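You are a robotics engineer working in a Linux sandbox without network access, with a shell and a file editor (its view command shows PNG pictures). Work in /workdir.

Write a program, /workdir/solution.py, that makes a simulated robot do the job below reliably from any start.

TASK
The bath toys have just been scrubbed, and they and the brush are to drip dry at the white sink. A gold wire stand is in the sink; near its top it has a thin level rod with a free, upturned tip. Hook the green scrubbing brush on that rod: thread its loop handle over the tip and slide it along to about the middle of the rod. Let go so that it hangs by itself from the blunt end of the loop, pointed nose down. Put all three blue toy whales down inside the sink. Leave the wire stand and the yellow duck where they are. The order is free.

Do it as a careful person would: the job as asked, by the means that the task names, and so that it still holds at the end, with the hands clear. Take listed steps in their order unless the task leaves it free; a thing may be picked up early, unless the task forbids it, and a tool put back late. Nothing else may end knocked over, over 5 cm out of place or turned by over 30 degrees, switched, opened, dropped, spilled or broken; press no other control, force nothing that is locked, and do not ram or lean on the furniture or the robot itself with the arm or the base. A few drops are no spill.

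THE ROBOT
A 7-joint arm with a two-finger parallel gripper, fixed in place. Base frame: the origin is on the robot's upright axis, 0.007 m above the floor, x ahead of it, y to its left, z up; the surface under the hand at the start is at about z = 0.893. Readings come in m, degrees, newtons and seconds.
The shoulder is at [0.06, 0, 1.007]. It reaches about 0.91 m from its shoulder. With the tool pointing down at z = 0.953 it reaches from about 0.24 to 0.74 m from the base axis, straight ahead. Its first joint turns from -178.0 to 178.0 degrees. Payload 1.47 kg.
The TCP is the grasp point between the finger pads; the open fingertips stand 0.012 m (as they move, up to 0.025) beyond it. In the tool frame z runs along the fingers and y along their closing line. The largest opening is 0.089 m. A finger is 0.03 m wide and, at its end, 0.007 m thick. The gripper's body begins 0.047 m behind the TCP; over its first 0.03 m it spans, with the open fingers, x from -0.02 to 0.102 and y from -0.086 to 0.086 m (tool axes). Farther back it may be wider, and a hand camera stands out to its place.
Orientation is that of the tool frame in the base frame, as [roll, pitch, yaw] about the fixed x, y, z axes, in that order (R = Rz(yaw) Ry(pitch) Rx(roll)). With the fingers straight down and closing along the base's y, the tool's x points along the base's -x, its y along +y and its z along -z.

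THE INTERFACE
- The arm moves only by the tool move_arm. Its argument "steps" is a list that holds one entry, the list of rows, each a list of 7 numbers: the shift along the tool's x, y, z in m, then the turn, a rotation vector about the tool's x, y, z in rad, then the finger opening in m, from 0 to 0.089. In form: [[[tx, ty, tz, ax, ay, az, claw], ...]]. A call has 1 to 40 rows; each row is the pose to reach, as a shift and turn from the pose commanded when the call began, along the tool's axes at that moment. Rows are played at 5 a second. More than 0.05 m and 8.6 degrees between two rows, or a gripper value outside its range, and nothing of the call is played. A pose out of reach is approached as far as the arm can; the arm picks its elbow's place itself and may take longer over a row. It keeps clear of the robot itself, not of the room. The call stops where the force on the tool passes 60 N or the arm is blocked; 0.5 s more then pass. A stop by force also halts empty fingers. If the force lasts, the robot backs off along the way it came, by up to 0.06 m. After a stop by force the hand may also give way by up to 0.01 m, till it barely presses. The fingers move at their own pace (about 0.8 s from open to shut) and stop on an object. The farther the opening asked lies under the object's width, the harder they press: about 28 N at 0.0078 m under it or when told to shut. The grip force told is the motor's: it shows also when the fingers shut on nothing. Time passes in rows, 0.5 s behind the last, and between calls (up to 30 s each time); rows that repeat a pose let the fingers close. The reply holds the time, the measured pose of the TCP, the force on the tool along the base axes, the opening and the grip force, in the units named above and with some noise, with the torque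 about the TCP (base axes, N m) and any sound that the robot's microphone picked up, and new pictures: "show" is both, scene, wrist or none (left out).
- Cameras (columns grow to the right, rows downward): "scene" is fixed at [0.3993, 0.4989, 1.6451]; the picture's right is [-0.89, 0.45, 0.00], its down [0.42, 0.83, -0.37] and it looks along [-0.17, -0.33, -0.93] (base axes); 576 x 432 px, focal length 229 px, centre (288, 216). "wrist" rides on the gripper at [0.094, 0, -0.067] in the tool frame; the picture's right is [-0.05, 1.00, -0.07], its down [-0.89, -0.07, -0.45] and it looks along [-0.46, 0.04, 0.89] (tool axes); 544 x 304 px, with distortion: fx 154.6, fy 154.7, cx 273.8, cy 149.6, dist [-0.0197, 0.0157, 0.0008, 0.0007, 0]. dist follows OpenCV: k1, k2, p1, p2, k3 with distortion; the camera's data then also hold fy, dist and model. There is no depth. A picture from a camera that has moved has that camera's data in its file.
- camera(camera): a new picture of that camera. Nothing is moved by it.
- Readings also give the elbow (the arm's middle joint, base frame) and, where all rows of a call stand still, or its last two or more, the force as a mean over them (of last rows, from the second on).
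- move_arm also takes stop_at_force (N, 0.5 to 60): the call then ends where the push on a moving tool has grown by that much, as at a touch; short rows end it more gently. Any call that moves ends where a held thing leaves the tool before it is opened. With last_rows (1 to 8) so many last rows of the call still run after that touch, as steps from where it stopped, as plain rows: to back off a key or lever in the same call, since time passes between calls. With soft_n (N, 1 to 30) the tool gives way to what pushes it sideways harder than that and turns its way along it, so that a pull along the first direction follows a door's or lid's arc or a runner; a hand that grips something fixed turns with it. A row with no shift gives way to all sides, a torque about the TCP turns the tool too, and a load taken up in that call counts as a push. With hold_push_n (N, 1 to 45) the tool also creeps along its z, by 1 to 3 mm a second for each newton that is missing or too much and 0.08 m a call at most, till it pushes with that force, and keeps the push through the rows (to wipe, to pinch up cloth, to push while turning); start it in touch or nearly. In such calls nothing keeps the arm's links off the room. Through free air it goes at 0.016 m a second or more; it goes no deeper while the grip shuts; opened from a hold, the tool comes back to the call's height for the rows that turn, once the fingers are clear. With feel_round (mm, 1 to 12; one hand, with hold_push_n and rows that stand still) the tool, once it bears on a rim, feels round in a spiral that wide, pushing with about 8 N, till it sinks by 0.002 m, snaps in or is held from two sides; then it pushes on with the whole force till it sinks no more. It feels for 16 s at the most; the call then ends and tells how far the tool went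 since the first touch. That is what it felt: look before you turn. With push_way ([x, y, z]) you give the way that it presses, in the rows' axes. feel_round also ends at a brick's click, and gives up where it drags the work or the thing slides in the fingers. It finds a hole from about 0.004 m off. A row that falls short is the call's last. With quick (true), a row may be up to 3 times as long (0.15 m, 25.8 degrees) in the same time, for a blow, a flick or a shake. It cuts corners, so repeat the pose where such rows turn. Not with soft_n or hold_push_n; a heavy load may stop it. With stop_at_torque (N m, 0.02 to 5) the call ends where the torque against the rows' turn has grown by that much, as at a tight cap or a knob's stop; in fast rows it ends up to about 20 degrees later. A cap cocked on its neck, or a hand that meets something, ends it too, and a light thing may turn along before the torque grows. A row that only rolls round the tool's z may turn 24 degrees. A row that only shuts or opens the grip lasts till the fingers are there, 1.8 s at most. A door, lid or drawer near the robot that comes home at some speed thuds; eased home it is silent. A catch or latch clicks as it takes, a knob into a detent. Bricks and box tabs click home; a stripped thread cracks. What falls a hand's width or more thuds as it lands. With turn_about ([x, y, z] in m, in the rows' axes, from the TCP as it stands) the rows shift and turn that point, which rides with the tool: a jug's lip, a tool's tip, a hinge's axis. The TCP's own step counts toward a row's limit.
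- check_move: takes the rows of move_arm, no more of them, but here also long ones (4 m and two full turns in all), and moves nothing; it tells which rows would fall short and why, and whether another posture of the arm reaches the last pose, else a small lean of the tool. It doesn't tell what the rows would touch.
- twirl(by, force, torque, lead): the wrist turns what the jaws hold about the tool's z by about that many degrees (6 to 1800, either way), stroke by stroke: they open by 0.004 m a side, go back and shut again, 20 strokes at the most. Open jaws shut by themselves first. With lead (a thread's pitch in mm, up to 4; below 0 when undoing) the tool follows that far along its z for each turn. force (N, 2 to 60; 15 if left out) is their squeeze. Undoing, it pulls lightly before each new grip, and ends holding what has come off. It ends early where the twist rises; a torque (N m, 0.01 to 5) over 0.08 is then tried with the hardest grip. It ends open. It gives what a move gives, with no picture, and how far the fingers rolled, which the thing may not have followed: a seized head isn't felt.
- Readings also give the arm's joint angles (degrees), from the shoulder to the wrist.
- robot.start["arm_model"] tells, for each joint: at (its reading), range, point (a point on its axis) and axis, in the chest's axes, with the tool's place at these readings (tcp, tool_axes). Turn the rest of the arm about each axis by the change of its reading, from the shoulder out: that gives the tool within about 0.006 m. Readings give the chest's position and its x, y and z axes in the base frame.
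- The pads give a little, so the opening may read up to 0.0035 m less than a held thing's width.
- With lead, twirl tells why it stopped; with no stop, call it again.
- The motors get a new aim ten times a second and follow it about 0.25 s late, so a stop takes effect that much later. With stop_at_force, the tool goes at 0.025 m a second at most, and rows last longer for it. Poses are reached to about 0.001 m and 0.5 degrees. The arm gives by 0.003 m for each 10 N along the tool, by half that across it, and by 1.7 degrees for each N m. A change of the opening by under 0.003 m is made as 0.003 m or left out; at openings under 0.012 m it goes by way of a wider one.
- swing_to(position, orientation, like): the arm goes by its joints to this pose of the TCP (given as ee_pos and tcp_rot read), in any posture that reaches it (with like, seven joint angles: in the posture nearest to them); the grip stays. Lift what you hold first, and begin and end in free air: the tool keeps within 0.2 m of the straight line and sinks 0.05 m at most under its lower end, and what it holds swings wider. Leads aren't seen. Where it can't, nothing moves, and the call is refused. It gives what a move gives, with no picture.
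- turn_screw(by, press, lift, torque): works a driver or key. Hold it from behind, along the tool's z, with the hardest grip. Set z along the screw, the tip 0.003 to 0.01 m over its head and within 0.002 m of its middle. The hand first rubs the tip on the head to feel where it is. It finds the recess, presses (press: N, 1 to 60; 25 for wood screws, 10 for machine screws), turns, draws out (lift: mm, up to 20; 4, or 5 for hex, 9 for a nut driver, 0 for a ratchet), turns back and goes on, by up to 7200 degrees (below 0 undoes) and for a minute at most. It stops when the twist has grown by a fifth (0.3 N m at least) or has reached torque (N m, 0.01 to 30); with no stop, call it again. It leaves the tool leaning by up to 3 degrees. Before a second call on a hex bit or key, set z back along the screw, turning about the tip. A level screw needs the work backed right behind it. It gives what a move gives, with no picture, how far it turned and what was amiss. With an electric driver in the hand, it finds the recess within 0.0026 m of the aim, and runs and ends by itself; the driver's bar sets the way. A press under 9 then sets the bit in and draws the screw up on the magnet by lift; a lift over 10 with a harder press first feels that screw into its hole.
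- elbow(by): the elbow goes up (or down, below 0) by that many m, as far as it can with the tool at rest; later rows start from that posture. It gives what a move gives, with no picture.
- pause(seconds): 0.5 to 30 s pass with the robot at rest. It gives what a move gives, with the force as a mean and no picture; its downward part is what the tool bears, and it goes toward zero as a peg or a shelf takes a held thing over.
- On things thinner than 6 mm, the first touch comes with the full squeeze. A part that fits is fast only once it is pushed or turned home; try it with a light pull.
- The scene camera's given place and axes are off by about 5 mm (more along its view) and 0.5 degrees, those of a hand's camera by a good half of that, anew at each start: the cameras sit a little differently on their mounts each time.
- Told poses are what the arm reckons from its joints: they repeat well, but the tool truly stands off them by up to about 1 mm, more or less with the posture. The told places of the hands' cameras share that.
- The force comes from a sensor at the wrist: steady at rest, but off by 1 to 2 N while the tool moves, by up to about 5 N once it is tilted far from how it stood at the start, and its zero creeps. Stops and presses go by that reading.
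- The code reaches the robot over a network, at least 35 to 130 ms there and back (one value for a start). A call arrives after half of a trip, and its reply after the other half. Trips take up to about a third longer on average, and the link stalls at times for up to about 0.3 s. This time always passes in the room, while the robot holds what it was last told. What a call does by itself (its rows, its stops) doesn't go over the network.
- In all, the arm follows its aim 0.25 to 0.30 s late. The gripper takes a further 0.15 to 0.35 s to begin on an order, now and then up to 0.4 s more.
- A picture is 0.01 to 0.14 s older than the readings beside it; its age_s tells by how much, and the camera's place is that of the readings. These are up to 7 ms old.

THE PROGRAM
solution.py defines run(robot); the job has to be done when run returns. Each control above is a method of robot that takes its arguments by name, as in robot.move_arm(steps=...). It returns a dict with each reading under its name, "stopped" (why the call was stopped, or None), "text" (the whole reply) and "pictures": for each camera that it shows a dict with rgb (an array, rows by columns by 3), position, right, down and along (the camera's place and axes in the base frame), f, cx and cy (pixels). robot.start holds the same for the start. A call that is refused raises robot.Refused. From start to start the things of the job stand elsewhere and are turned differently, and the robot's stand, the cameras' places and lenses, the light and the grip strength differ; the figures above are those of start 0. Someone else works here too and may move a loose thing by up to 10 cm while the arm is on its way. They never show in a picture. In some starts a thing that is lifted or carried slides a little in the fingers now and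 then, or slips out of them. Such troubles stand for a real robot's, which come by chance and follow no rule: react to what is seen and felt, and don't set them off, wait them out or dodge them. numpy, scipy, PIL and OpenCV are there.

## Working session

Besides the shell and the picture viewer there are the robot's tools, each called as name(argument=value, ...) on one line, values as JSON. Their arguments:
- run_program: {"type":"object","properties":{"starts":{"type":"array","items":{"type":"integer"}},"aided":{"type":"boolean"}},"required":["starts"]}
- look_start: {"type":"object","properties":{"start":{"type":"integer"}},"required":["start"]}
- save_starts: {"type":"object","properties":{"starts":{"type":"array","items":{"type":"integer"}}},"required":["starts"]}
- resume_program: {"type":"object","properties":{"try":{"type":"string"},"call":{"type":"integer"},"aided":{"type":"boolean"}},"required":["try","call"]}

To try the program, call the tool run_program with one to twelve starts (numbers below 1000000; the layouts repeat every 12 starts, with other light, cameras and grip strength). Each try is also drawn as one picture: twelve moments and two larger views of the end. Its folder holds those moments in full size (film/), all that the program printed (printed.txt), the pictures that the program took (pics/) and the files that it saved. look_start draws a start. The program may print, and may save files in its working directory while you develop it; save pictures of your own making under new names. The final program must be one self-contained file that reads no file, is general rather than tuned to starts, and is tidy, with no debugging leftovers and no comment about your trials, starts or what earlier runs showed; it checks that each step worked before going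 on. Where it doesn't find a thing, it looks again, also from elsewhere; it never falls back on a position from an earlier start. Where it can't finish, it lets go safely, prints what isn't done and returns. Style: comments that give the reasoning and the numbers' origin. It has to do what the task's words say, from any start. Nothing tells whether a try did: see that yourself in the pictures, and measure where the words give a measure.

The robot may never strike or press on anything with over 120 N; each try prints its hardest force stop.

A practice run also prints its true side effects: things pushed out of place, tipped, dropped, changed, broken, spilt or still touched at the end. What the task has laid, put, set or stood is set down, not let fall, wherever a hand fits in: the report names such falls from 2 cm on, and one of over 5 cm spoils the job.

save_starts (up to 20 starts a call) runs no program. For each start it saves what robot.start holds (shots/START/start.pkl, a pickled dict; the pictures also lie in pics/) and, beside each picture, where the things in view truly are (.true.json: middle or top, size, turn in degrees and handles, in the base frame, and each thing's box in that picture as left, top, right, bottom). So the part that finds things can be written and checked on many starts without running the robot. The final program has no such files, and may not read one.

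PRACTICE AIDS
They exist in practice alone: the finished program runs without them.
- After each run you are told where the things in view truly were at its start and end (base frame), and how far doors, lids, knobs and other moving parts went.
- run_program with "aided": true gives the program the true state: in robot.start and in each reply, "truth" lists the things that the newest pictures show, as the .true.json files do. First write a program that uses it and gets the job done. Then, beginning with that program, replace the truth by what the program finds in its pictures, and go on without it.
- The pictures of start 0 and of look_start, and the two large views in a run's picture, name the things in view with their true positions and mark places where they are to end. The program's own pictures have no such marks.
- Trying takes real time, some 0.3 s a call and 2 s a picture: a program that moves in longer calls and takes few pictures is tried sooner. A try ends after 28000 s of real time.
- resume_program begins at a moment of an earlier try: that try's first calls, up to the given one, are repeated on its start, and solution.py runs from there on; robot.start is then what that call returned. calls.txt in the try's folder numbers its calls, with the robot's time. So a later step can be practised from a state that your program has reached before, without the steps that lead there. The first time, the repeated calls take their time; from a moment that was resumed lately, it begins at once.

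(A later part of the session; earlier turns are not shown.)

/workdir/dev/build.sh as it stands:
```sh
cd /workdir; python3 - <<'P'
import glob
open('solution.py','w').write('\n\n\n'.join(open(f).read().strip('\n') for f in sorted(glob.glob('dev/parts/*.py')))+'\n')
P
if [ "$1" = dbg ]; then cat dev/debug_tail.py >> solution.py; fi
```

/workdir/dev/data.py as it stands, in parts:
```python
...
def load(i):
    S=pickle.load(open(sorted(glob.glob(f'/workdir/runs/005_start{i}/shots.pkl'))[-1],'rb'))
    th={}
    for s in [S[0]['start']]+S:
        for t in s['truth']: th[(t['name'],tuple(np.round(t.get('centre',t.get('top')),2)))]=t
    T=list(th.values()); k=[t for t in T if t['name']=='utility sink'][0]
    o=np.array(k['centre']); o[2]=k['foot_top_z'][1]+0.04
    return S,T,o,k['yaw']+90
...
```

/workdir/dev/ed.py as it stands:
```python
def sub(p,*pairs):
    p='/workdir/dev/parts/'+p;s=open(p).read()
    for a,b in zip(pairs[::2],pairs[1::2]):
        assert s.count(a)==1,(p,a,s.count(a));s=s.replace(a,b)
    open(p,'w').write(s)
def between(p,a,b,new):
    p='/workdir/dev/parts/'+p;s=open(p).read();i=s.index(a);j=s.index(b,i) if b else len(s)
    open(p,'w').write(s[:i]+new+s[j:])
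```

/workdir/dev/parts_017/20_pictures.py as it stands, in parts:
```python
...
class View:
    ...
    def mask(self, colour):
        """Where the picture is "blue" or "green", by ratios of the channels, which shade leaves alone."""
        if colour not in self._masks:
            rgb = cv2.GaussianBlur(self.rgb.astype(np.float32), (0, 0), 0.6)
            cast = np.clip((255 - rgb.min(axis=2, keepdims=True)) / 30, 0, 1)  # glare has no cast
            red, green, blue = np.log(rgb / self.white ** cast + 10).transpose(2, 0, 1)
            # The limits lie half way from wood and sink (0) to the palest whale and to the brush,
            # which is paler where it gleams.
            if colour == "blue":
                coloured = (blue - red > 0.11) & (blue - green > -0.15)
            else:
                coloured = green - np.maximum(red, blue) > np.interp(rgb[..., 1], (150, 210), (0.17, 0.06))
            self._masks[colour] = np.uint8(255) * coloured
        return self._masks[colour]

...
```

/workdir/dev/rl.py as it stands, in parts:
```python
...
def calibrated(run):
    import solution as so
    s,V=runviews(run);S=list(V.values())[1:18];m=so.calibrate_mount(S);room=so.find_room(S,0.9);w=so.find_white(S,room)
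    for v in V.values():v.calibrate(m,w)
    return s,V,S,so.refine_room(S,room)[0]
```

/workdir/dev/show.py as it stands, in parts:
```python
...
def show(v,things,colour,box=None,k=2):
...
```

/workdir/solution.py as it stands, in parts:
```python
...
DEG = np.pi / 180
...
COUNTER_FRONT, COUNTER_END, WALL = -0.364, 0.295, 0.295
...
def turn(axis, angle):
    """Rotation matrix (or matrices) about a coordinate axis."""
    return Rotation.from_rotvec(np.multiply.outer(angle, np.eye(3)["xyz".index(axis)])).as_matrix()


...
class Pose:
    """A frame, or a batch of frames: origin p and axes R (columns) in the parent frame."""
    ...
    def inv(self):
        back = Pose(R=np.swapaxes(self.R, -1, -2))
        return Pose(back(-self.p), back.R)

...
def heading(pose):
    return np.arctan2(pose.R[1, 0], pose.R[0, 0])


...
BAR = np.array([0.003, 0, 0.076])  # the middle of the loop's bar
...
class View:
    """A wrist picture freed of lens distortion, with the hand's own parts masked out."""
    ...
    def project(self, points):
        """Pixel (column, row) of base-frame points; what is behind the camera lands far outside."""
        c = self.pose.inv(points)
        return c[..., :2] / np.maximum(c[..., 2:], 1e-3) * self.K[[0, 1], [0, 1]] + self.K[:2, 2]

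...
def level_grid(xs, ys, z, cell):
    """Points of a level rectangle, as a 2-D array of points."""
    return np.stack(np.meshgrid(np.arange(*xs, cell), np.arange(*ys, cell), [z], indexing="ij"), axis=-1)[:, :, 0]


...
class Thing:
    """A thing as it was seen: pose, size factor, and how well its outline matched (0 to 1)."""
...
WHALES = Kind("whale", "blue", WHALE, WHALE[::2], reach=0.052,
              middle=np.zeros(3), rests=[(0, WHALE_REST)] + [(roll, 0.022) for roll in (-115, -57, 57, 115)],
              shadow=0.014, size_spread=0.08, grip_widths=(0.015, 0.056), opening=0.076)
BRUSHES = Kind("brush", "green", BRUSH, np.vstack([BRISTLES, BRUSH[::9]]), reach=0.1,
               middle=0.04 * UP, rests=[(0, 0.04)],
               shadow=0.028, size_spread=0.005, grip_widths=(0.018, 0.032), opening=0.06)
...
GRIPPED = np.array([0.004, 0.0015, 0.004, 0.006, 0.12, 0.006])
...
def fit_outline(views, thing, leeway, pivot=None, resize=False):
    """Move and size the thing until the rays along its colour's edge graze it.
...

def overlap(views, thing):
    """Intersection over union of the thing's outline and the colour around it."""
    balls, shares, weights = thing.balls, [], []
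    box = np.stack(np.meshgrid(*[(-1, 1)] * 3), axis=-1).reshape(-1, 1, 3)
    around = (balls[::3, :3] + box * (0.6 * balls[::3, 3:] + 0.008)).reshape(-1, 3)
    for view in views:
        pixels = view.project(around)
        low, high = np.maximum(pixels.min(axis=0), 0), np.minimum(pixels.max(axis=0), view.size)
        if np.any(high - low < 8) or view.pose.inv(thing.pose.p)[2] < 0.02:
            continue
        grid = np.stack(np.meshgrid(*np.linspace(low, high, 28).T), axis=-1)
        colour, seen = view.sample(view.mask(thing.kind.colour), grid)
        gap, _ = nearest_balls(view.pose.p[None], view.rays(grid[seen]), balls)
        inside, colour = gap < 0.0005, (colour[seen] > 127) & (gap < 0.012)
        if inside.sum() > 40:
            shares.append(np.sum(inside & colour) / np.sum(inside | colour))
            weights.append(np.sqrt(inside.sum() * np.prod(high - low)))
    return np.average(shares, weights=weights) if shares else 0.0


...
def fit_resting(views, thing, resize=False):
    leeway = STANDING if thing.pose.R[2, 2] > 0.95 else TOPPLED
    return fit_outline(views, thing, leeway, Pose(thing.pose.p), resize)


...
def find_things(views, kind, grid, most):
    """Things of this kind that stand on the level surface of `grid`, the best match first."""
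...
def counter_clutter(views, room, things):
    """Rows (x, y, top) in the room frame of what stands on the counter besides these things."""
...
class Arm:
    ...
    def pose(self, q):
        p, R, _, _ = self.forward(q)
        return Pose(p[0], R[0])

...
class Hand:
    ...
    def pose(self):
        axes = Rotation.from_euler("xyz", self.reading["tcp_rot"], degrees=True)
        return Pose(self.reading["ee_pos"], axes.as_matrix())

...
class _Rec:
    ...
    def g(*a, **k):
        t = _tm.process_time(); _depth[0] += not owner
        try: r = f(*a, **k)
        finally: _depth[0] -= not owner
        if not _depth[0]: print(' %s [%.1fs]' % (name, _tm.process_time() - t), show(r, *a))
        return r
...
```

```bash
cd /workdir && cp -r dev/parts dev/parts_017; for s in 100 104 105; do echo == $s; grep -A1 "find_things" runs/017_start$s/log.txt | grep brush; grep -v '^   #' runs/017_start$s/log.txt | grep -B3 "Looking again" | cut -c1-140; done; python3 dev/stats.py 017
```

```text
== 100
     brush [ 0.62  -0.04   0.896] rpy[  0   0 -48] s1.00 m0.87
     brush [ 0.62  -0.04   0.896] rpy[  0   0 -49] s1.00 m0.90
     brush [0.887 0.148 0.896] rpy[ 0  0 47] s1.00 m0.54
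 fit_outline [0.0s] brush [ 0.615 -0.032  0.896] rpy[  0   0 -48] s1.00 m0.79 d[-8.6  1.3  0.2] a[ 0.1 -0.   0.1]
 fit_outline [0.0s] brush [ 0.614 -0.031  0.896] rpy[  0   0 -48] s1.00 m0.80 d[-2.2 -0.1  0.3] a[ 0.1 -0.1  0. ]
 fit_outline [0.0s] brush [ 0.617 -0.037  0.896] rpy[  0   0 -50] s1.00 m0.86 d[ 7.5 -1.6 -0.5] a[ 0.   0.  -1.5]
Looking again: the brush is not where it was.
== 104
     brush [0.572 0.051 0.903] rpy[ 0  0 39] s1.00 m0.95
     brush [0.579 0.12  0.903] rpy[ 0  0 41] s1.00 m0.94
     brush [0.599 0.621 0.902] rpy[ 0  0 82] s1.00 m0.55
 fit_outline [0.0s] brush [0.573 0.051 0.905] rpy[ 0  0 38] s1.00 m0.95 d[ 0.6 -0.9  1.8] a[ 0.   0.  -0.4]
 fit_outline [0.0s] brush [0.573 0.051 0.904] rpy[ 0  0 38] s1.00 m0.93 d[-0.   0.2  1.2] a[ 0.  -0.  -0.2]
 fit_outline [0.0s] brush [0.57  0.104 0.903] rpy[ 0  0 39] s1.00 m0.72 d[30.5 43.5  0.5] a[-0.  -0.   0.9]
Looking again: the brush is not where it was.
== 105
     brush [0.444 0.227 0.891] rpy[  0   0 146] s1.00 m0.94
     brush [0.43  0.301 0.89 ] rpy[  0   0 145] s1.00 m0.96
     brush [0.617 0.583 0.891] rpy[ 0  0 81] s1.00 m0.51
 fit_outline [0.0s] brush [0.444 0.229 0.892] rpy[  0   0 145] s1.00 m0.97 d[ 0.8 -1.   0.8] a[-0.   0.1 -0.2]
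 fit_outline [0.0s] brush [0.444 0.229 0.892] rpy[  0   0 145] s1.00 m0.97 d[-0.   0.1  1. ] a[-0.  0.  0.]
 fit_outline [0.0s] brush [0.444 0.275 0.892] rpy[  0   0 147] s1.00 m0.55 d[ 26.6 -38.6   0.8] a[ 0.  -0.   1.2]
Looking again: the brush is not where it was.
017_start100 sh 0.93/0.74 | hand 0.94 sh 0.74 tip 2 | rows 15,11,13,9 | w  look 0.86 set - | end 87,71,69,60
017_start101 sh 0.91/0.75 | hand 0.95 sh 0.82 tip 1 | rows 9,15,12,13 | w  look 0.85 set - | end 89,69,66,60
017_start102 sh 0.94/0.77 | hand 0.93 sh 0.81 tip 2 | rows 12,12,9,10 | w  look 0.80 set - | end 90,75,69,65
017_start103 sh 0.95/0.70 | hand 0.93 sh 0.72 tip 3 | rows 12,11,12,10 | w  look 0.88 set - | end 85,74,68,61
017_start104 sh 0.96/0.71 | hand 0.94 sh 0.81 tip 1 | rows 10,13,12,13 | w  look 0.79 set - | end 89,76,75,73
017_start105 sh 0.95/0.71 | hand 0.92 sh 0.75 tip 2 | rows 10,11,11,12 | w  look 0.89 set - | end 86,76,72,72
017_start106 sh 0.93/0.77 | hand 0.95 sh 0.85 tip 2 | rows 12,15,10 | w  look 0.82 set - | end 90,66,56
017_start107 sh 0.91/0.74 | hand 0.95 sh 0.80 tip 4 | rows 8,10,9,8 | w  look 0.88 set - | end 90,73,65,62
017_start108 sh 0.93/0.72 | hand 0.93 sh 0.69 tip 2 | rows 8,14,13,11 | w  look 0.83 set - | end 89,73,71,71
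017_start109 sh 0.93/0.79 | hand 0.94 sh 0.78 tip 1 | rows 4,11,12,12 | w  look 0.83 set - | end 92,78,71,69
017_start110 sh 0.93/0.75 | hand 0.89 sh 0.72 tip 2 | rows 11,12,10,10 | w  look 0.88 set - | end 88,80,78,67
017_start111 sh 0.92/0.69 | hand 0.95 sh 0.60 tip 4 | rows 13,14,12,13 | w  look 0.88 set - | end 90,76,75,71
```

View /workdir/runs/017_start106/film.png

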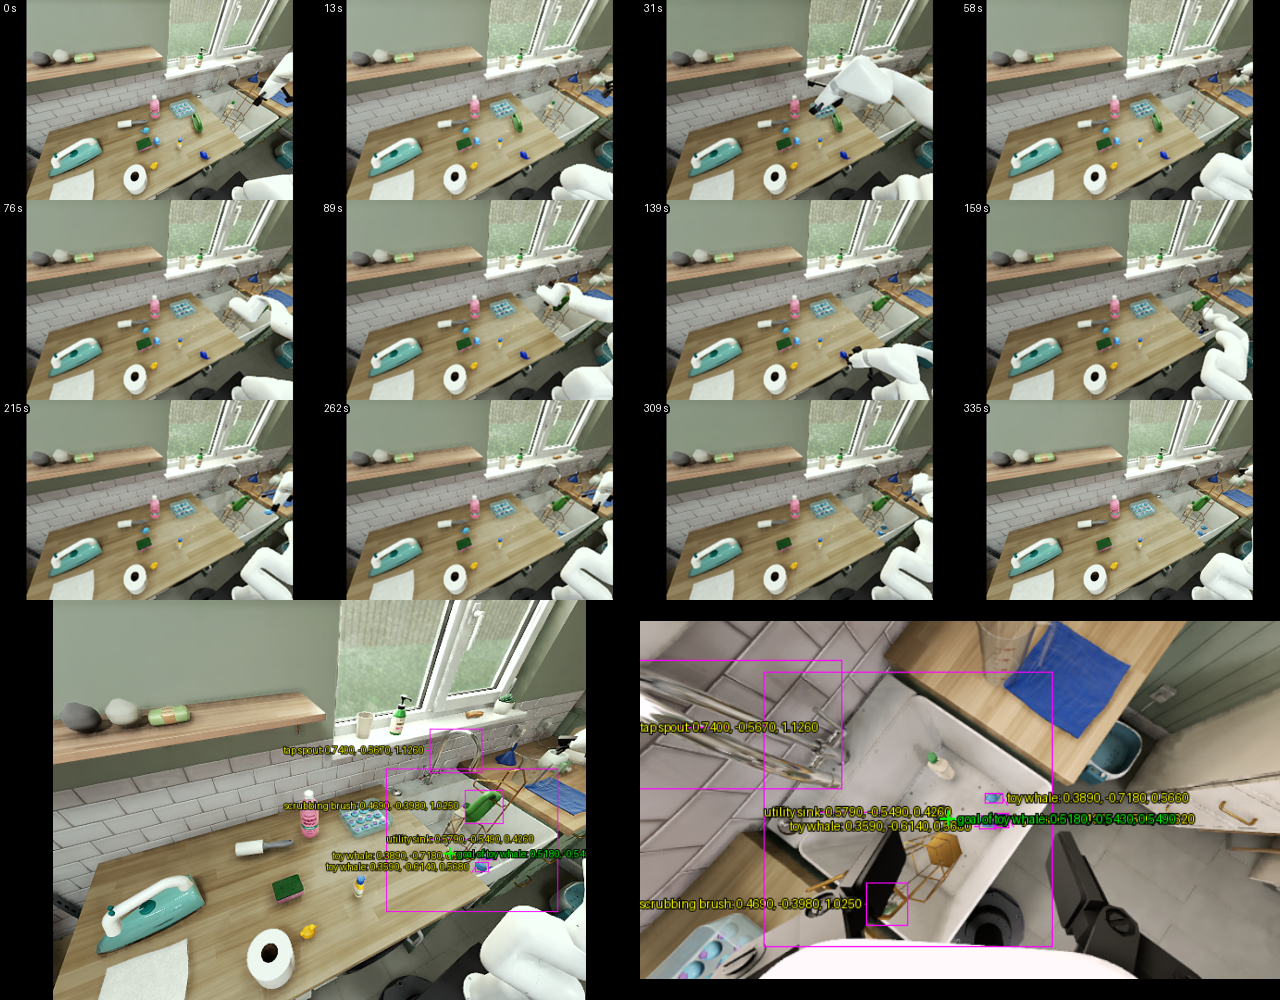

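```bash
cd /workdir && cat dev/rl.py dev/show.py; grep -B9 -A1 "Looking again" runs/017_start100/log.txt | cut -c1-150; grep fit_outline runs/017_start100/log.txt | head -14 | cut -c1-140
```

```text
import pickle,glob,cv2
def runlog(run):
    s,L=pickle.load(open(f'/workdir/runs/{run}/calls.pkl','rb'));F=iter(sorted(glob.glob(f'/workdir/runs/{run}/pics/*_wrist.png'))[1:])
    for name,kw,r in L:
        if not isinstance(r,str) and 'wrist' in r['pictures']: r['pictures']['wrist']['rgb']=cv2.imread(next(F))[:,:,::-1].copy()
    return s,L
def runviews(run,first=0,last=9999,mount=None,white=None):
    """{call number: View}"""
    import solution as so,numpy as np
    s,L=runlog(run);V={};rd=dict(s)
    for n,(name,kw,r) in enumerate(L,1):
        if isinstance(r,str):continue
        rd.update(r)
        if name=='camera' and first<=n<=last:
            V[n]=so.View(r['pictures']['wrist'],so.Pose(rd['ee_pos'],so.Rotation.from_euler('xyz',rd['tcp_rot'],degrees=True).as_matrix()),rd['gripper_width'],mount or so.Pose(),np.ones(3,np.float32) if white is None else white);V[n].truth=r.get('truth',[]);V[n].width=rd['gripper_width']
    return s,V
def trueroom(s):
    import solution as so
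    k=[t for t in s['truth'] if t['name']=='utility sink'][0]
    return so.Pose((*k['centre'][:2],k['foot_top_z'][1]+0.04),so.turn('z',(k['yaw']+90)*so.DEG))
def calibrated(run):
    import solution as so
    s,V=runviews(run);S=list(V.values())[1:18];m=so.calibrate_mount(S);room=so.find_room(S,0.9);w=so.find_white(S,room)
    for v in V.values():v.calibrate(m,w)
    return s,V,S,so.refine_room(S,room)[0]
from solution import *
def show(v,things,colour,box=None,k=2):
    x0,y0,w,h=box or (0,0,*v.size)
    im=cv2.resize(v.rgb[y0:y0+h,x0:x0+w,::-1],None,fx=k,fy=k,interpolation=cv2.INTER_CUBIC)
    up=lambda m:cv2.resize(m[y0:y0+h,x0:x0+w],None,fx=k,fy=k,interpolation=0)
    def edge(M,c): im[M!=cv2.erode(M,np.ones((3,3)))]=c
    edge(up(v.valid),(128,128,128));edge(up(v.mask(colour)),(0,255,255))
    g=np.stack(np.meshgrid(x0+(np.arange(w*k)+.5)/k-.5,y0+(np.arange(h*k)+.5)/k-.5),-1)
    for t,c in zip(things,[(255,0,255),(0,0,255),(255,255,0)]*3):
        M=np.concatenate([nearest_balls(v.pose.p[None],v.rays(r),t.balls)[0]<0 for r in g]).reshape(g.shape[:2]).astype(np.uint8);edge(M,c)
    return im
 route [0.1s] 2 risk 0.00
   #38 t56 swing p[ 0.342 -0.509  1.307] q[-64   3   7  71 -10  71 -32] F[-0.2, 0.0, 0.0] w0.0600 dq [-7  0  7  0  0  0  0] 
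   #39 t59 swing p[ 0.608 -0.028  1.056] q[  -2   -2    8  114  -38   52 -105] F[-0.2, -0.1, 0.0] w0.0600 dq [-5  0  4  0  1  0 -1] 
 fit_outline [0.0s] brush [ 0.615 -0.032  0.896] rpy[  0   0 -48] s1.00 m0.79 d[-8.6  1.3  0.2] a[ 0.1 -0.   0.1]
   #41 t61 move_ p[ 0.604 -0.017  1.056] q[  -1   -3    9  116  -39   52 -103] F[-0.1, 0.0, 0.1] w0.0600  
 fit_outline [0.0s] brush [ 0.614 -0.031  0.896] rpy[  0   0 -48] s1.00 m0.80 d[-2.2 -0.1  0.3] a[ 0.1 -0.1  0. ]
   #43 t63 move_ p[ 0.608 -0.024  1.012] q[ -2   0   8 119 -43  46 -98] F[-0.2, 0.0, 0.0] w0.0600  
 fit_outline [0.0s] brush [ 0.617 -0.037  0.896] rpy[  0   0 -50] s1.00 m0.86 d[ 7.5 -1.6 -0.5] a[ 0.   0.  -1.5]
   #45 t65 move_ p[ 0.601 -0.017  1.057] q[  -1   -3    9  115  -38   52 -104] F[-0.1, 0.0, 0.0] w0.0600  
Looking again: the brush is not where it was.
 route [0.1s] 2 risk 0.01
 fit_outline [0.0s] brush [ 0.615 -0.032  0.896] rpy[  0   0 -48] s1.00 m0.79 d[-8.6  1.3  0.2] a[ 0.1 -0.   0.1]
 fit_outline [0.0s] brush [ 0.614 -0.031  0.896] rpy[  0   0 -48] s1.00 m0.80 d[-2.2 -0.1  0.3] a[ 0.1 -0.1  0. ]
 fit_outline [0.0s] brush [ 0.617 -0.037  0.896] rpy[  0   0 -50] s1.00 m0.86 d[ 7.5 -1.6 -0.5] a[ 0.   0.  -1.5]
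 fit_outline [0.0s] whale [0.568 0.144 0.915] rpy[  0   0 -17] s0.99 m0.86 d[ 2.6  1.4 -0.9] a[ 0.  -0.2  1.8]
 fit_outline [0.0s] whale [0.567 0.144 0.915] rpy[  0   0 -18] s0.99 m0.89 d[-0.2  0.2 -1. ] a[-0.  -0.2 -0.3]
 fit_outline [0.0s] whale [0.565 0.144 0.914] rpy[  0  -1 -18] s0.99 m0.89 d[-2.3 -0.4 -1.9] a[ 0.  -0.2  0.1]
 fit_outline [0.0s] whale [0.566 0.144 0.915] rpy[  0  -1 -18] s0.99 m0.90 d[ 0.6  0.  -1.2] a[-0.  -0.1  0.1]
 fit_outline [0.0s] whale [0.776 0.081 0.915] rpy[ 0  0 97] s1.00 m0.92 d[ 0.3  0.5 -0.5] a[ 0.  -0.1  1. ]
 fit_outline [0.0s] whale [0.776 0.082 0.915] rpy[ 0  0 98] s1.00 m0.91 d[ 0.5 -0.1 -0.5] a[ 0.  -0.1  0.2]
 fit_outline [0.0s] whale [0.776 0.081 0.916] rpy[ 0  0 99] s1.00 m0.94 d[-0.2  0.   0.3] a[-0.  -0.1  1.4]
 fit_outline [0.0s] whale [0.776 0.083 0.918] rpy[  0   0 100] s1.00 m0.91 d[ 1.4 -0.3  1.8] a[-0.  -0.1  0.9]
 fit_outline [0.0s] whale [ 0.848 -0.099  0.916] rpy[  0   0 142] s1.04 m0.88 d[-1.4 -0.2  0.1] a[-0.  -0.  -2.5]
 fit_outline [0.0s] whale [ 0.848 -0.099  0.916] rpy[  0   0 142] s1.04 m0.89 d[-0.   0.3  0. ] a[-0.   0.   0.3]
 fit_outline [0.0s] whale [ 0.848 -0.1    0.915] rpy[  0   0 142] s1.04 m0.87 d[-0.3  0.1 -1.1] a[0.  0.  0.1]
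```

```bash
cd /workdir && grep "fit_outline.*brush" runs/017_start100/log.txt | sed -n 4,14p | cut -c1-140; cat > /tmp/t.py <<'EOF'
import sys;sys.path[:0]=['/workdir','/workdir/dev']
from solution import *;from rl import *;from show import show
s,V,S,room=calibrated('017_start100')
true=Thing(BRUSHES,Pose((0.621,-0.04,0.895),turn('z',-49*DEG)))
ims=[]
for n in (40,42,44):
    v=V[n];f=fit_resting([v],true);c=v.project(true.pose((0,0,.04))).astype(int);print(f.pose.p,f.match,overlap([v],true),v.white)
    x0,y0=np.clip(c[0]-70,0,544-140),np.clip(c[1]-100,0,304-200)
    ims.append(show(v,[true,f],'green',(x0,y0,140,200),3))
cv2.imwrite('/workdir/v/m.png',np.hstack(ims))
EOF
python3 /tmp/t.py
```

```text
 fit_outline [0.0s] brush [ 0.616 -0.035  0.896] rpy[  0   0 -49] s1.00 m0.77 d[-6.4 -0.4  0.1] a[ 0. -0. -0.]
 fit_outline [0.0s] brush [ 0.617 -0.036  0.896] rpy[  0   0 -49] s1.00 m0.86 d[ 1.1  0.4 -0.1] a[ 0.1 -0.1 -0. ]
 fit_outline [0.0s] brush [ 0.621 -0.032  0.897] rpy[  0   0 -44] s1.00 m0.77 d[-0.4  5.6  0.3] a[0.  0.  4.4]
 fit_outline [0.0s] brush [ 0.621 -0.034  0.895] rpy[  0   0 -44] s1.00 m0.84 d[ 1.8 -0.8 -0.9] a[0.1 0.  0.3]
 fit_outline [0.0s] brush [ 0.222 -0.438  1.05 ] rpy[ 0 79 63] s1.00 m0.94 d[-2.5  0.1 -0.5] a[ 0.  3. -0.]
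 fit_outline [0.0s] brush [ 0.222 -0.437  1.049] rpy[ 0 77 63] s1.00 m0.94 d[-2.6 -0.1 -1. ] a[ 0.   3.5 -0. ]
 fit_outline [0.0s] brush [ 0.264 -0.463  1.047] rpy[ 0 77 63] s1.00 m0.95 d[-3.4  0.3 -2.7] a[ 0.   4.7 -0.1]
 fit_outline [0.0s] brush [ 0.286 -0.471  1.048] rpy[ 0 76 63] s1.00 m0.94 d[-3.6 -0.4 -3.1] a[-0.1  5.2 -0.1]
 fit_outline [0.0s] brush [ 0.333 -0.495  1.048] rpy[-1 75 63] s1.00 m0.95 d[-3.8 -0.9 -2.5] a[ 0.   4.6 -0. ]
 fit_outline [0.0s] brush [ 0.337 -0.486  1.017] rpy[-1 68 62] s1.00 m0.94 d[ 6.5 -0.1  2.9] a[ 0.4 -8.2 -0.4]
 refine_room [0.9s] [ 0.363 -0.637  0.896] yaw -39.3 share 0.92
 fit_outline [0.0s] brush [ 0.618 -0.036  0.895] rpy[  0   0 -48] s1.00 m0.79 d[-5.   0.5  0.1] a[ 0.  -0.   1.1]
[ 0.618 -0.036  0.895] 0.7912772585669782 0.7811550151975684 [1.01  1.01  0.981]
 fit_outline [0.0s] brush [ 0.619 -0.036  0.895] rpy[  0   0 -48] s1.00 m0.83 d[-4.3  0.5  0.1] a[ 0.  -0.   1.4]
[ 0.619 -0.036  0.895] 0.8260869565217391 0.8100558659217877 [1.01  1.01  0.981]
 fit_outline [0.0s] brush [ 0.618 -0.038  0.895] rpy[  0   0 -50] s1.00 m0.86 d[-4.  -0.9 -0.1] a[ 0.   0.  -0.7]
[ 0.618 -0.038  0.895] 0.8603988603988604 0.7650273224043715 [1.01  1.01  0.981]
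```

View /workdir/v/m.png

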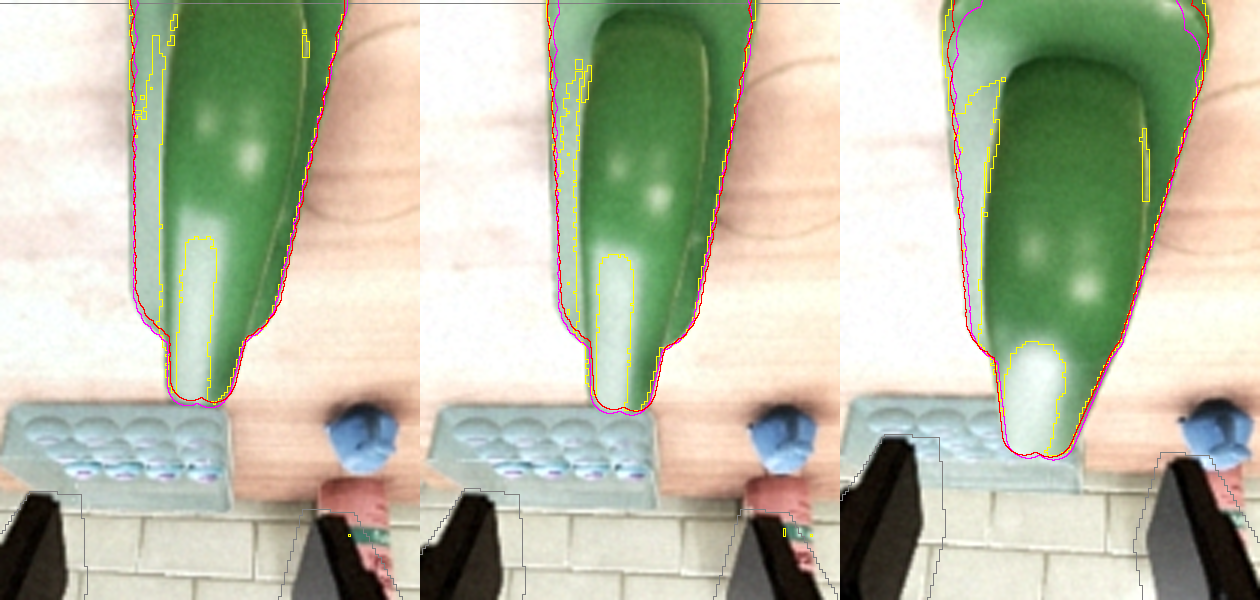

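```bash
cd /workdir && sh dev/build.sh && cat > /tmp/t.py <<'EOF'
import sys;sys.path[:0]=['/workdir','/workdir/dev']
from solution import *;from rl import *
np.set_printoptions(precision=3,suppress=True,linewidth=200)
s,V,S,room=calibrated('017_start100')
true=Thing(BRUSHES,Pose((0.621,-0.04,0.895),turn('z',-49*DEG)))
v=V[40];c=v.project(true.pose((0,0,.04))).astype(int);x0,y0=np.clip(c[0]-70,0,544-140),np.clip(c[1]-100,0,304-200)
for name,(x,y) in dict(glare=(197,320),glare2=(195,385),side=(148,200),side2=(148,290),tray=(40,420),tray2=(120,415),wood=(60,200),wood2=(330,300),green=(230,100)).items():
    p=v.rgb[y0+y//3-1:y0+y//3+2,x0+x//3-1:x0+x//3+2].reshape(-1,3).mean(0);r,g,b=np.log(p/v.white+10);print(name,p.round(),'g-r %.3f g-b %.3f'%(g-r,g-b))
EOF
python3 /tmp/t.py; cat dev/t_hang.py
```

```text
glare [217. 235. 224.] g-r 0.078 g-b 0.018
glare2 [204. 222. 211.] g-r 0.083 g-b 0.019
side [184. 205. 192.] g-r 0.104 g-b 0.033
side2 [178. 202. 188.] g-r 0.123 g-b 0.044
tray [143. 162. 159.] g-r 0.117 g-b -0.011
tray2 [167. 188. 186.] g-r 0.113 g-b -0.017
wood [252. 248. 243.] g-r -0.014 g-b -0.009
wood2 [254. 246. 228.] g-r -0.028 g-b 0.045
green [ 79. 132.  72.] g-r 0.468 g-b 0.525
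import sys,os,pickle;sys.path[:0]=['/workdir','/workdir/dev']
from solution import *
from rl import *
np.set_printoptions(precision=1,suppress=True,linewidth=200)
for run in sys.argv[1:]:
    f=f'/tmp/h_{run}.pkl'
    if not os.path.exists(f):
        s,V,S,room=calibrated(run);os_=[v for v in S if abs(room.inv(v.pose.p)[1])<.5];st=refine_stand(os_,find_stand(os_,room))[0];H=[]
        for n,v in V.items():
            b=[t for t in v.truth if 'brush' in t['name']]
            if b and abs(v.width-.06)<.002 and b[0]['tilt']==0:
                t=b[0];held=v.tool.inv@Pose((*t['centre'][:2],t['foot_top_z'][0]),turn('z',t['yaw']*DEG));held.p[1]-=held(BAR)[1]
            if b and abs(v.width-.026)<.002:H.append((n,v,held))
        pickle.dump((st,H),open(f,'wb'))
    st,H=pickle.load(open(f,'rb'));o=[];E=[];M=[]
    for n,v,held in H:
        g=Thing(BRUSHES,v.tool@held);b=fit_outline([v],g,GRIPPED,v.tool@Pose((0,0,0.013)));M.append(b.match)
        E.append(np.r_[1000*(g.pose.inv(b.pose((-0.03,0,0.05)))-(-0.03,0,0.05)),Rotation.from_matrix(g.pose.R.T@b.pose.R).as_rotvec(degrees=True)])
        if st.inv(g.pose(BAR))[0]<-.03:
            f,sh=refine_stand([v],st);f2,sh2=refine_stand([v],st@Pose((-.015,0,0)));o.append('%.0f/%.2f (%.0f/%.2f)'%(1000*np.linalg.norm(f(ROD_TIP)-st(ROD_TIP)),sh,1000*np.linalg.norm(f2(ROD_TIP)-st(ROD_TIP-(.015,0,0))),sh2))
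    E=np.array(E);print(run[-2:],' '.join(o[1:4]),'| m%.2f'%min(M),E[np.abs(E).argmax(0),range(6)])
```

```bash
cd /workdir && cat > dev/mk_close.py <<'EOF'
# cache brush close-ups of dbg runs: /tmp/c_RUN.pkl = (standing [(view,truepose)], inhand [(view,held)], survey views, room)
import sys,os,pickle,glob,re;sys.path[:0]=['/workdir','/workdir/dev']
from solution import *;from rl import *
for run in sys.argv[1:]:
    f=f'/tmp/c_{run}.pkl'
    if os.path.exists(f):continue
    s,V,S,room=calibrated(run);T=open(f'/workdir/runs/{run}/log.txt').read().split('\n');A=[];H=[];n=0;P=None
    for i,l in enumerate(T):
        m=re.match(r'   #(\d+)',l)
        if m:n=int(m[1])
        m=re.match(r'     brush \[(.*?)\] rpy\[(.*?)\] s\S+ m(\S+)',l)
        if m and float(m[3])>.72:P=Pose(np.array(m[1].split(),float),turn('z',float(m[2].split()[2])*DEG))
        m=re.match(r' fit_outline \S+ brush \[(.*?)\] rpy\[(.*?)\]',l)
        if m and n+1 in V:
            v=V[n+1];p=np.array(m[1].split(),float)
            if abs(v.width-.06)<.002 and np.linalg.norm(p-P.p)<.014:A.append((v,P));held=v.tool.inv@P;held.p[1]-=held(BAR)[1]
            if abs(v.width-.026)<.002:H.append((v,held))
    pickle.dump((A,H,S,room),open(f,'wb'))
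EOF
R=$(ls runs | grep -E '^01[267]_'); (python3 dev/mk_close.py $(echo "$R" | head -18) & python3 dev/mk_close.py $(echo "$R" | tail -n +19); wait); ls /tmp/c_*.pkl | wc -l; df -h /tmp | tail -1
```

```text
36
/dev/vda        252G  3.4G   78G   5% /
```

```bash
cd /workdir && cat > dev/t_glare.py <<'EOF'
import sys,os,pickle,glob;sys.path[:0]=['/workdir','/workdir/dev']
import solution as so;from solution import *
np.set_printoptions(precision=2,suppress=True,linewidth=200)
def mk(lr,lb):
    def mask(self,colour):
        if colour not in self._masks:
            rgb=cv2.GaussianBlur(self.rgb.astype(np.float32),(0,0),0.6);cast=np.clip((255-rgb.min(axis=2,keepdims=True))/30,0,1)
            red,green,blue=np.log(rgb/self.white**cast+10).transpose(2,0,1)
            self._masks[colour]=np.uint8(255)*((green-red>np.interp(rgb[...,1],(150,210),(0.17,lr)))&(green-blue>np.interp(rgb[...,1],lb[0],lb[1])))
        return self._masks[colour]
    return mask
VAR={'now':View.mask,'b0':mk(.06,((150,210),(.17,0))),'b0s':mk(.05,((130,200),(.15,0.005))),'b.1':mk(.05,((130,200),(.08,0.0)))}
R={k:([],[]) for k in VAR}
for f in sorted(glob.glob('/tmp/c_*.pkl')):
    A,H,S,room=pickle.load(open(f,'rb'));st=int(f.split('start')[1][:-4])
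    for k,m in VAR.items():
        View.mask=m
        for v,P in A:
            v._masks,v._outlines={},{};t=fit_resting([v],Thing(BRUSHES,P));R[k][0].append((st,t.match,*(1000*(P.inv(t.pose(BAR))-BAR))[:2],heading(P.inv@t.pose)/DEG))
        for v,held in H:
            v._masks,v._outlines={},{};g=v.tool@held;t=fit_outline([v],Thing(BRUSHES,g),GRIPPED,v.tool@Pose((0,0,.013)));R[k][1].append((st,t.match,*(1000*(g.inv(t.pose((-.03,0,.05)))-(-.03,0,.05)))))
for k,(A,H) in R.items():
    for n,X in (('stand',np.array(A)),('hand',np.array(H))):
        i=np.argsort(X[:,1])[:4];print(k,n,len(X),'match mean %.3f worst'%X[:,1].mean(),[(int(a),round(float(b),2)) for a,b in X[i,:2]],'rms',np.sqrt((X[:,2:]**2).mean(0)),'max',np.abs(X[:,2:]).max(0))
    print('   100:',np.array(A)[np.array(A)[:,0]==100][:,1:].round(1).tolist(),'hand diff',np.abs(np.array(H)-R['now'][1])[:,2:].max(0))
EOF
python3 dev/t_glare.py
```

```text
now stand 175 match mean 0.933 worst [(100, 0.77), (100, 0.77), (28, 0.79), (100, 0.79)] rms [2.27 1.84 1.59] max [ 7.02 12.08 11.47]
now hand 186 match mean 0.941 worst [(28, 0.81), (28, 0.88), (110, 0.89), (110, 0.89)] rms [2.66 0.86 3.21] max [ 8.39  3.57 10.81]
   100: [[0.8, -7.0, 1.4, -0.0], [0.8, -4.5, 1.3, 0.3], [0.9, -3.6, -0.5, -1.7], [0.8, -5.6, -0.0, 0.2], [0.9, -4.9, 0.3, 0.2], [0.8, -5.5, 6.0, 4.6], [0.8, -4.5, 9.6, 9.1]] hand diff [0. 0. 0.]
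b0 stand 175 match mean 0.961 worst [(100, 0.83), (100, 0.87), (20, 0.89), (19, 0.91)] rms [2.2  1.27 0.94] max [5.85 9.16 8.97]
b0 hand 186 match mean 0.947 worst [(18, 0.76), (28, 0.9), (28, 0.9), (19, 0.9)] rms [2.88 1.06 3.37] max [14.    5.25 11.5 ]
   100: [[1.0, -2.5, 0.4, -0.8], [1.0, -2.3, -0.1, -1.0], [0.9, -4.1, -0.8, -1.7], [1.0, -1.7, 0.2, 0.0], [1.0, -2.6, 0.1, 0.1], [0.9, -3.9, 0.1, -0.4], [0.8, -4.5, 9.2, 9.0]] hand diff [ 9.33  4.3  13.03]
b0s stand 175 match mean 0.957 worst [(25, 0.57), (25, 0.59), (25, 0.74), (28, 0.85)] rms [3.34 1.41 1.79] max [31.8   8.82 16.59]
b0s hand 186 match mean 0.947 worst [(18, 0.85), (28, 0.87), (28, 0.89), (28, 0.9)] rms [2.8  1.01 3.33] max [ 9.39  5.23 10.5 ]
   100: [[1.0, -2.2, 0.2, -0.9], [1.0, -2.0, -0.2, -1.0], [0.9, -4.1, -0.7, -1.6], [1.0, -1.4, 0.1, -0.1], [1.0, -2.7, -0.0, 0.1], [0.9, -6.7, -0.7, -0.2], [0.9, -4.3, 6.4, 6.5]] hand diff [4.86 2.07 5.39]
b.1 stand 175 match mean 0.955 worst [(25, 0.51), (25, 0.58), (25, 0.61), (28, 0.86)] rms [3.92 1.6  2.35] max [36.88 11.61 19.13]
b.1 hand 186 match mean 0.942 worst [(23, 0.54), (18, 0.62), (28, 0.88), (33, 0.89)] rms [3.16 1.01 3.86] max [16.22  5.23 21.03]
   100: [[1.0, -2.2, 0.2, -0.9], [1.0, -1.9, -0.2, -1.0], [0.9, -4.4, -1.2, -2.1], [1.0, -1.4, 0.1, -0.1], [1.0, -2.3, -0.0, 0.1], [0.9, -6.7, -0.8, -0.2], [0.9, -3.7, 1.9, 2.1]] hand diff [11.55  4.06 19.06]
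```

```bash
cd /workdir && sed -i "s/^VAR=.*/VAR={'now':View.mask,'b0':mk(.06,((150,210),(.17,0))),'b.01':mk(.06,((150,210),(.17,0.01))),'b.02':mk(.06,((150,210),(.17,0.02)))}/" dev/t_glare.py && cat >> dev/t_glare.py <<'EOF'
for k,(A,H) in R.items():
    A=np.array(A);e=np.hypot(A[:,2],A[:,3]);i=np.argsort(-e)[:8];print(k,[(int(A[j,0]),round(float(e[j]),1)) for j in i])
    H=np.array(H);e=np.abs(H-R['now'][1])[:,2:].max(1);i=np.argsort(-e)[:8];print('   hand',[(int(H[j,0]),round(float(e[j]),1)) for j in i])
EOF
python3 dev/t_glare.py | grep -v "100:"
```

```text
now stand 175 match mean 0.933 worst [(100, 0.77), (100, 0.77), (28, 0.79), (100, 0.79)] rms [2.27 1.84 1.59] max [ 7.02 12.08 11.47]
now hand 186 match mean 0.941 worst [(28, 0.81), (28, 0.88), (110, 0.89), (110, 0.89)] rms [2.66 0.86 3.21] max [ 8.39  3.57 10.81]
b0 stand 175 match mean 0.961 worst [(100, 0.83), (100, 0.87), (20, 0.89), (19, 0.91)] rms [2.2  1.27 0.94] max [5.85 9.16 8.97]
b0 hand 186 match mean 0.947 worst [(18, 0.76), (28, 0.9), (28, 0.9), (19, 0.9)] rms [2.88 1.06 3.37] max [14.    5.25 11.5 ]
b.01 stand 175 match mean 0.959 worst [(100, 0.83), (100, 0.85), (28, 0.89), (20, 0.89)] rms [2.18 1.32 1.02] max [5.93 9.63 9.36]
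b.01 hand 186 match mean 0.948 worst [(18, 0.89), (28, 0.89), (28, 0.89), (19, 0.9)] rms [2.75 1.02 3.26] max [ 8.85  5.22 10.59]
b.02 stand 175 match mean 0.957 worst [(100, 0.84), (100, 0.84), (28, 0.87), (20, 0.89)] rms [2.25 1.35 1.03] max [6.33 9.59 9.17]
b.02 hand 186 match mean 0.947 worst [(28, 0.87), (28, 0.89), (18, 0.89), (19, 0.9)] rms [2.73 1.03 3.26] max [ 8.45  5.21 10.74]
now [(16, 12.9), (16, 10.8), (100, 10.6), (100, 8.2), (100, 7.2), (28, 6.0), (28, 6.0), (28, 5.8)]
   hand [(12, 0.0), (12, 0.0), (12, 0.0), (12, 0.0), (12, 0.0), (13, 0.0), (13, 0.0), (13, 0.0)]
b0 [(100, 10.2), (28, 5.9), (28, 5.7), (28, 5.7), (32, 5.7), (32, 5.3), (25, 5.1), (16, 5.0)]
   hand [(18, 13.0), (28, 4.0), (28, 2.9), (28, 2.9), (28, 2.8), (100, 2.6), (18, 2.4), (111, 2.4)]
b.01 [(100, 10.6), (28, 6.0), (28, 5.7), (32, 5.7), (16, 5.3), (16, 5.1), (28, 5.1), (16, 5.0)]
   hand [(18, 4.2), (28, 3.0), (28, 2.9), (100, 2.6), (28, 2.6), (111, 2.4), (100, 2.3), (100, 2.2)]
b.02 [(100, 10.6), (28, 6.4), (16, 6.0), (28, 5.6), (32, 5.5), (16, 5.4), (28, 5.3), (25, 5.2)]
   hand [(18, 4.9), (28, 3.3), (100, 2.6), (111, 2.4), (100, 2.3), (28, 2.2), (100, 2.2), (18, 2.1)]
```

```bash
cd /workdir && cp solution.py /tmp/old_solution.py && cat > /tmp/e.py <<'EOF'
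import sys;sys.path.insert(0,'/workdir/dev')
from ed import *
sub('20_pictures.py','''            # The limits lie half way from wood and sink (0) to the palest whale and to the brush,
            # which is paler where it gleams.
''','''            # The limits lie half way from wood and sink (0) to the palest whale and to the brush,
            # which is paler and bluer where it gleams in the window's light.
''','''                coloured = green - np.maximum(red, blue) > np.interp(rgb[..., 1], (150, 210), (0.17, 0.06))
''','''                gleam = np.interp(rgb[..., 1], (150, 210), (0, 1))
                coloured = (green - red > 0.17 - 0.11 * gleam) & (green - blue > 0.17 - 0.15 * gleam)
''')
EOF
python3 /tmp/e.py; sh dev/build.sh; cat > /tmp/t.py <<'EOF'
import sys,os,pickle,glob;sys.path[:0]=['/workdir','/workdir/dev','/tmp']
import solution as so,old_solution as old;from solution import *
new=View.mask
for f in sorted(glob.glob('/tmp/c_*.pkl'))[int(sys.argv[1])::2]:
    A,H,S,room=pickle.load(open(f,'rb'));o=f.split('start')[1][:-4];oc=[v for v in S if room.inv(v.pose.p)[1]>.2]
    counter=room(level_grid((COUNTER_FRONT-0.02,WALL),(COUNTER_END,1.2),0,0.004));C=[]
    for m in (old.View.mask,new):
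        View.mask=m
        for v in S:v._masks,v._outlines={},{}
        B=find_things(oc,BRUSHES,counter,1);o+=' | '+' '.join('%.2f'%t.match for t in B[:2])
        C.append({(round(x,3),round(y,3)):z for x,y,z in counter_clutter(S,room,B[:1])})
    d=np.array([C[1].get(k,0)-C[0].get(k,0) for k in set(C[0])|set(C[1])]);print(o,'| lower',(d<-.02).sum(),'higher',(d>.02).sum(),flush=True)
EOF
(python3 /tmp/t.py 0 > /tmp/a0 & python3 /tmp/t.py 1 > /tmp/a1; wait); paste /tmp/a0 /tmp/a1
```

```text
12 | 0.94 0.52 | 0.94 0.52 | lower 0 higher 0	13 | 0.91 0.48 | 0.94 0.48 | lower 0 higher 0
14 | 0.94 0.53 | 0.94 0.53 | lower 6 higher 0	15 | 0.95 0.53 | 0.95 0.53 | lower 0 higher 1
16 | 0.93 0.51 | 0.95 0.51 | lower 0 higher 6	17 | 0.94 0.50 | 0.94 0.50 | lower 0 higher 0
18 | 0.96 0.55 | 0.95 0.55 | lower 0 higher 0	19 | 0.92 0.50 | 0.93 0.50 | lower 0 higher 0
20 | 0.93 0.51 | 0.94 0.51 | lower 0 higher 0	21 | 0.94 0.58 | 0.94 0.58 | lower 0 higher 1
22 | 0.93 0.58 | 0.94 0.58 | lower 1 higher 6	23 | 0.93 0.47 | 0.93 0.47 | lower 0 higher 1
24 | 0.95 0.49 | 0.95 0.49 | lower 0 higher 0	25 | 0.87 0.53 | 0.89 0.52 | lower 5 higher 0
26 | 0.94 0.56 | 0.94 0.56 | lower 1 higher 0	27 | 0.94 0.52 | 0.95 0.52 | lower 0 higher 0
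28 | 0.92 0.59 | 0.93 0.57 | lower 0 higher 3	29 | 0.94 0.46 | 0.93 0.46 | lower 1 higher 0
30 | 0.96 0.52 | 0.96 0.52 | lower 0 higher 6	31 | 0.95 0.52 | 0.95 0.51 | lower 0 higher 0
32 | 0.93 0.54 | 0.93 0.54 | lower 49 higher 0	33 | 0.94 0.53 | 0.94 0.53 | lower 0 higher 0
34 | 0.95 0.57 | 0.95 0.57 | lower 0 higher 0	35 | 0.90 0.44 | 0.92 0.44 | lower 1 higher 1
100 | 0.87 0.48 | 0.90 0.48 | lower 0 higher 0	101 | 0.93 0.55 | 0.95 0.55 | lower 0 higher 0
102 | 0.95 0.56 | 0.95 0.56 | lower 0 higher 0	103 | 0.95 0.55 | 0.95 0.55 | lower 0 higher 0
104 | 0.95 0.55 | 0.96 0.55 | lower 0 higher 0	105 | 0.94 0.52 | 0.94 0.52 | lower 0 higher 0
106 | 0.95 0.56 | 0.95 0.56 | lower 0 higher 0	107 | 0.80 0.51 | 0.85 0.51 | lower 0 higher 1
108 | 0.95 0.50 | 0.95 0.50 | lower 0 higher 0	109 | 0.92 0.55 | 0.93 0.55 | lower 0 higher 1
110 | 0.95 0.50 | 0.94 0.50 | lower 0 higher 0	111 | 0.95 0.52 | 0.95 0.52 | lower 0 higher 0
```

```bash
cd /workdir && cat > /tmp/t.py <<'EOF'
import sys,os,pickle,glob,inspect;sys.path[:0]=['/workdir','/workdir/dev','/tmp']
import solution as so;from solution import *
src=inspect.getsource(so.overlap).replace('def overlap','def parts').replace('return np.average(shares, weights=weights) if shares else 0.0','return np.array(shares),np.array(weights)');exec(src)
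out=[]
for f in sorted(glob.glob('/tmp/c_*.pkl'))[int(sys.argv[1])::2]:
    A,H,S,room=pickle.load(open(f,'rb'));o=int(f.split('start')[1][:-4]);oc=[v for v in S if room.inv(v.pose.p)[1]>.2]
    counter=room(level_grid((COUNTER_FRONT-0.02,WALL),(COUNTER_END,1.2),0,0.004))
    for v in S:v._masks,v._outlines={},{}
    for K,n in ((BRUSHES,1),(WHALES,3)):
        for i,t in enumerate(find_things(oc,K,counter,n)):out.append((o,K.name,i<n,t.match,*parts(oc,t)))
pickle.dump(out,open(f'/tmp/parts{sys.argv[1]}.pkl','wb'))
EOF
(python3 /tmp/t.py 0 & python3 /tmp/t.py 1; wait); cat > /tmp/u.py <<'EOF'
import pickle,numpy as np
D=pickle.load(open('/tmp/parts0.pkl','rb'))+pickle.load(open('/tmp/parts1.pkl','rb'))
def trim(s,w,q):
    if not len(s):return 0
    k=s>=np.quantile(s,q,method='lower');return np.average(s[k],weights=w[k])
for q in (0,.25,.34,.5):
    for name in ('brush','whale'):
        T=sorted((round(float(trim(s,w,q)),2),o) for o,n,t,m,s,w in D if n==name and t)[:4];F=sorted((round(float(trim(s,w,q)),2),o) for o,n,t,m,s,w in D if n==name and not t)[-4:]
        print(q,name,'true',T,'false',F)
for o,n,t,m,s,w in D:
    if t and m<.86 and n=='brush' or t and m<.82:print(o,n,s.round(2))
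EOF
python3 /tmp/u.py
```

```text
0 brush true [(0.85, 107), (0.89, 25), (0.9, 100), (0.92, 35)] false [(0.57, 28), (0.57, 34), (0.58, 21), (0.58, 22)]
0 whale true [(0.81, 106), (0.82, 25), (0.82, 107), (0.83, 17)] false [(0.66, 33), (0.67, 29), (0.67, 31), (0.68, 101)]
0.25 brush true [(0.88, 107), (0.91, 25), (0.93, 100), (0.94, 17)] false [(0.6, 22), (0.6, 103), (0.61, 101), (0.61, 102)]
0.25 whale true [(0.82, 106), (0.83, 29), (0.84, 17), (0.84, 22)] false [(0.68, 33), (0.69, 31), (0.7, 29), (0.71, 101)]
0.34 brush true [(0.89, 107), (0.91, 25), (0.93, 100), (0.94, 19)] false [(0.61, 21), (0.61, 22), (0.61, 102), (0.63, 101)]
0.34 whale true [(0.83, 106), (0.84, 29), (0.84, 34), (0.84, 101)] false [(0.69, 19), (0.69, 31), (0.7, 29), (0.72, 101)]
0.5 brush true [(0.9, 107), (0.91, 25), (0.94, 23), (0.94, 26)] false [(0.63, 21), (0.66, 101), (0.66, 103), (0.67, 102)]
0.5 whale true [(0.85, 17), (0.85, 17), (0.85, 22), (0.85, 29)] false [(0.71, 29), (0.73, 19), (0.74, 31), (0.74, 101)]
106 whale [0.84 0.76 0.76 0.78 0.81 0.88 0.87 0.84]
107 brush [0.65 0.9  0.89 0.87 0.83 0.84 0.78 0.9  0.93 0.91]
```

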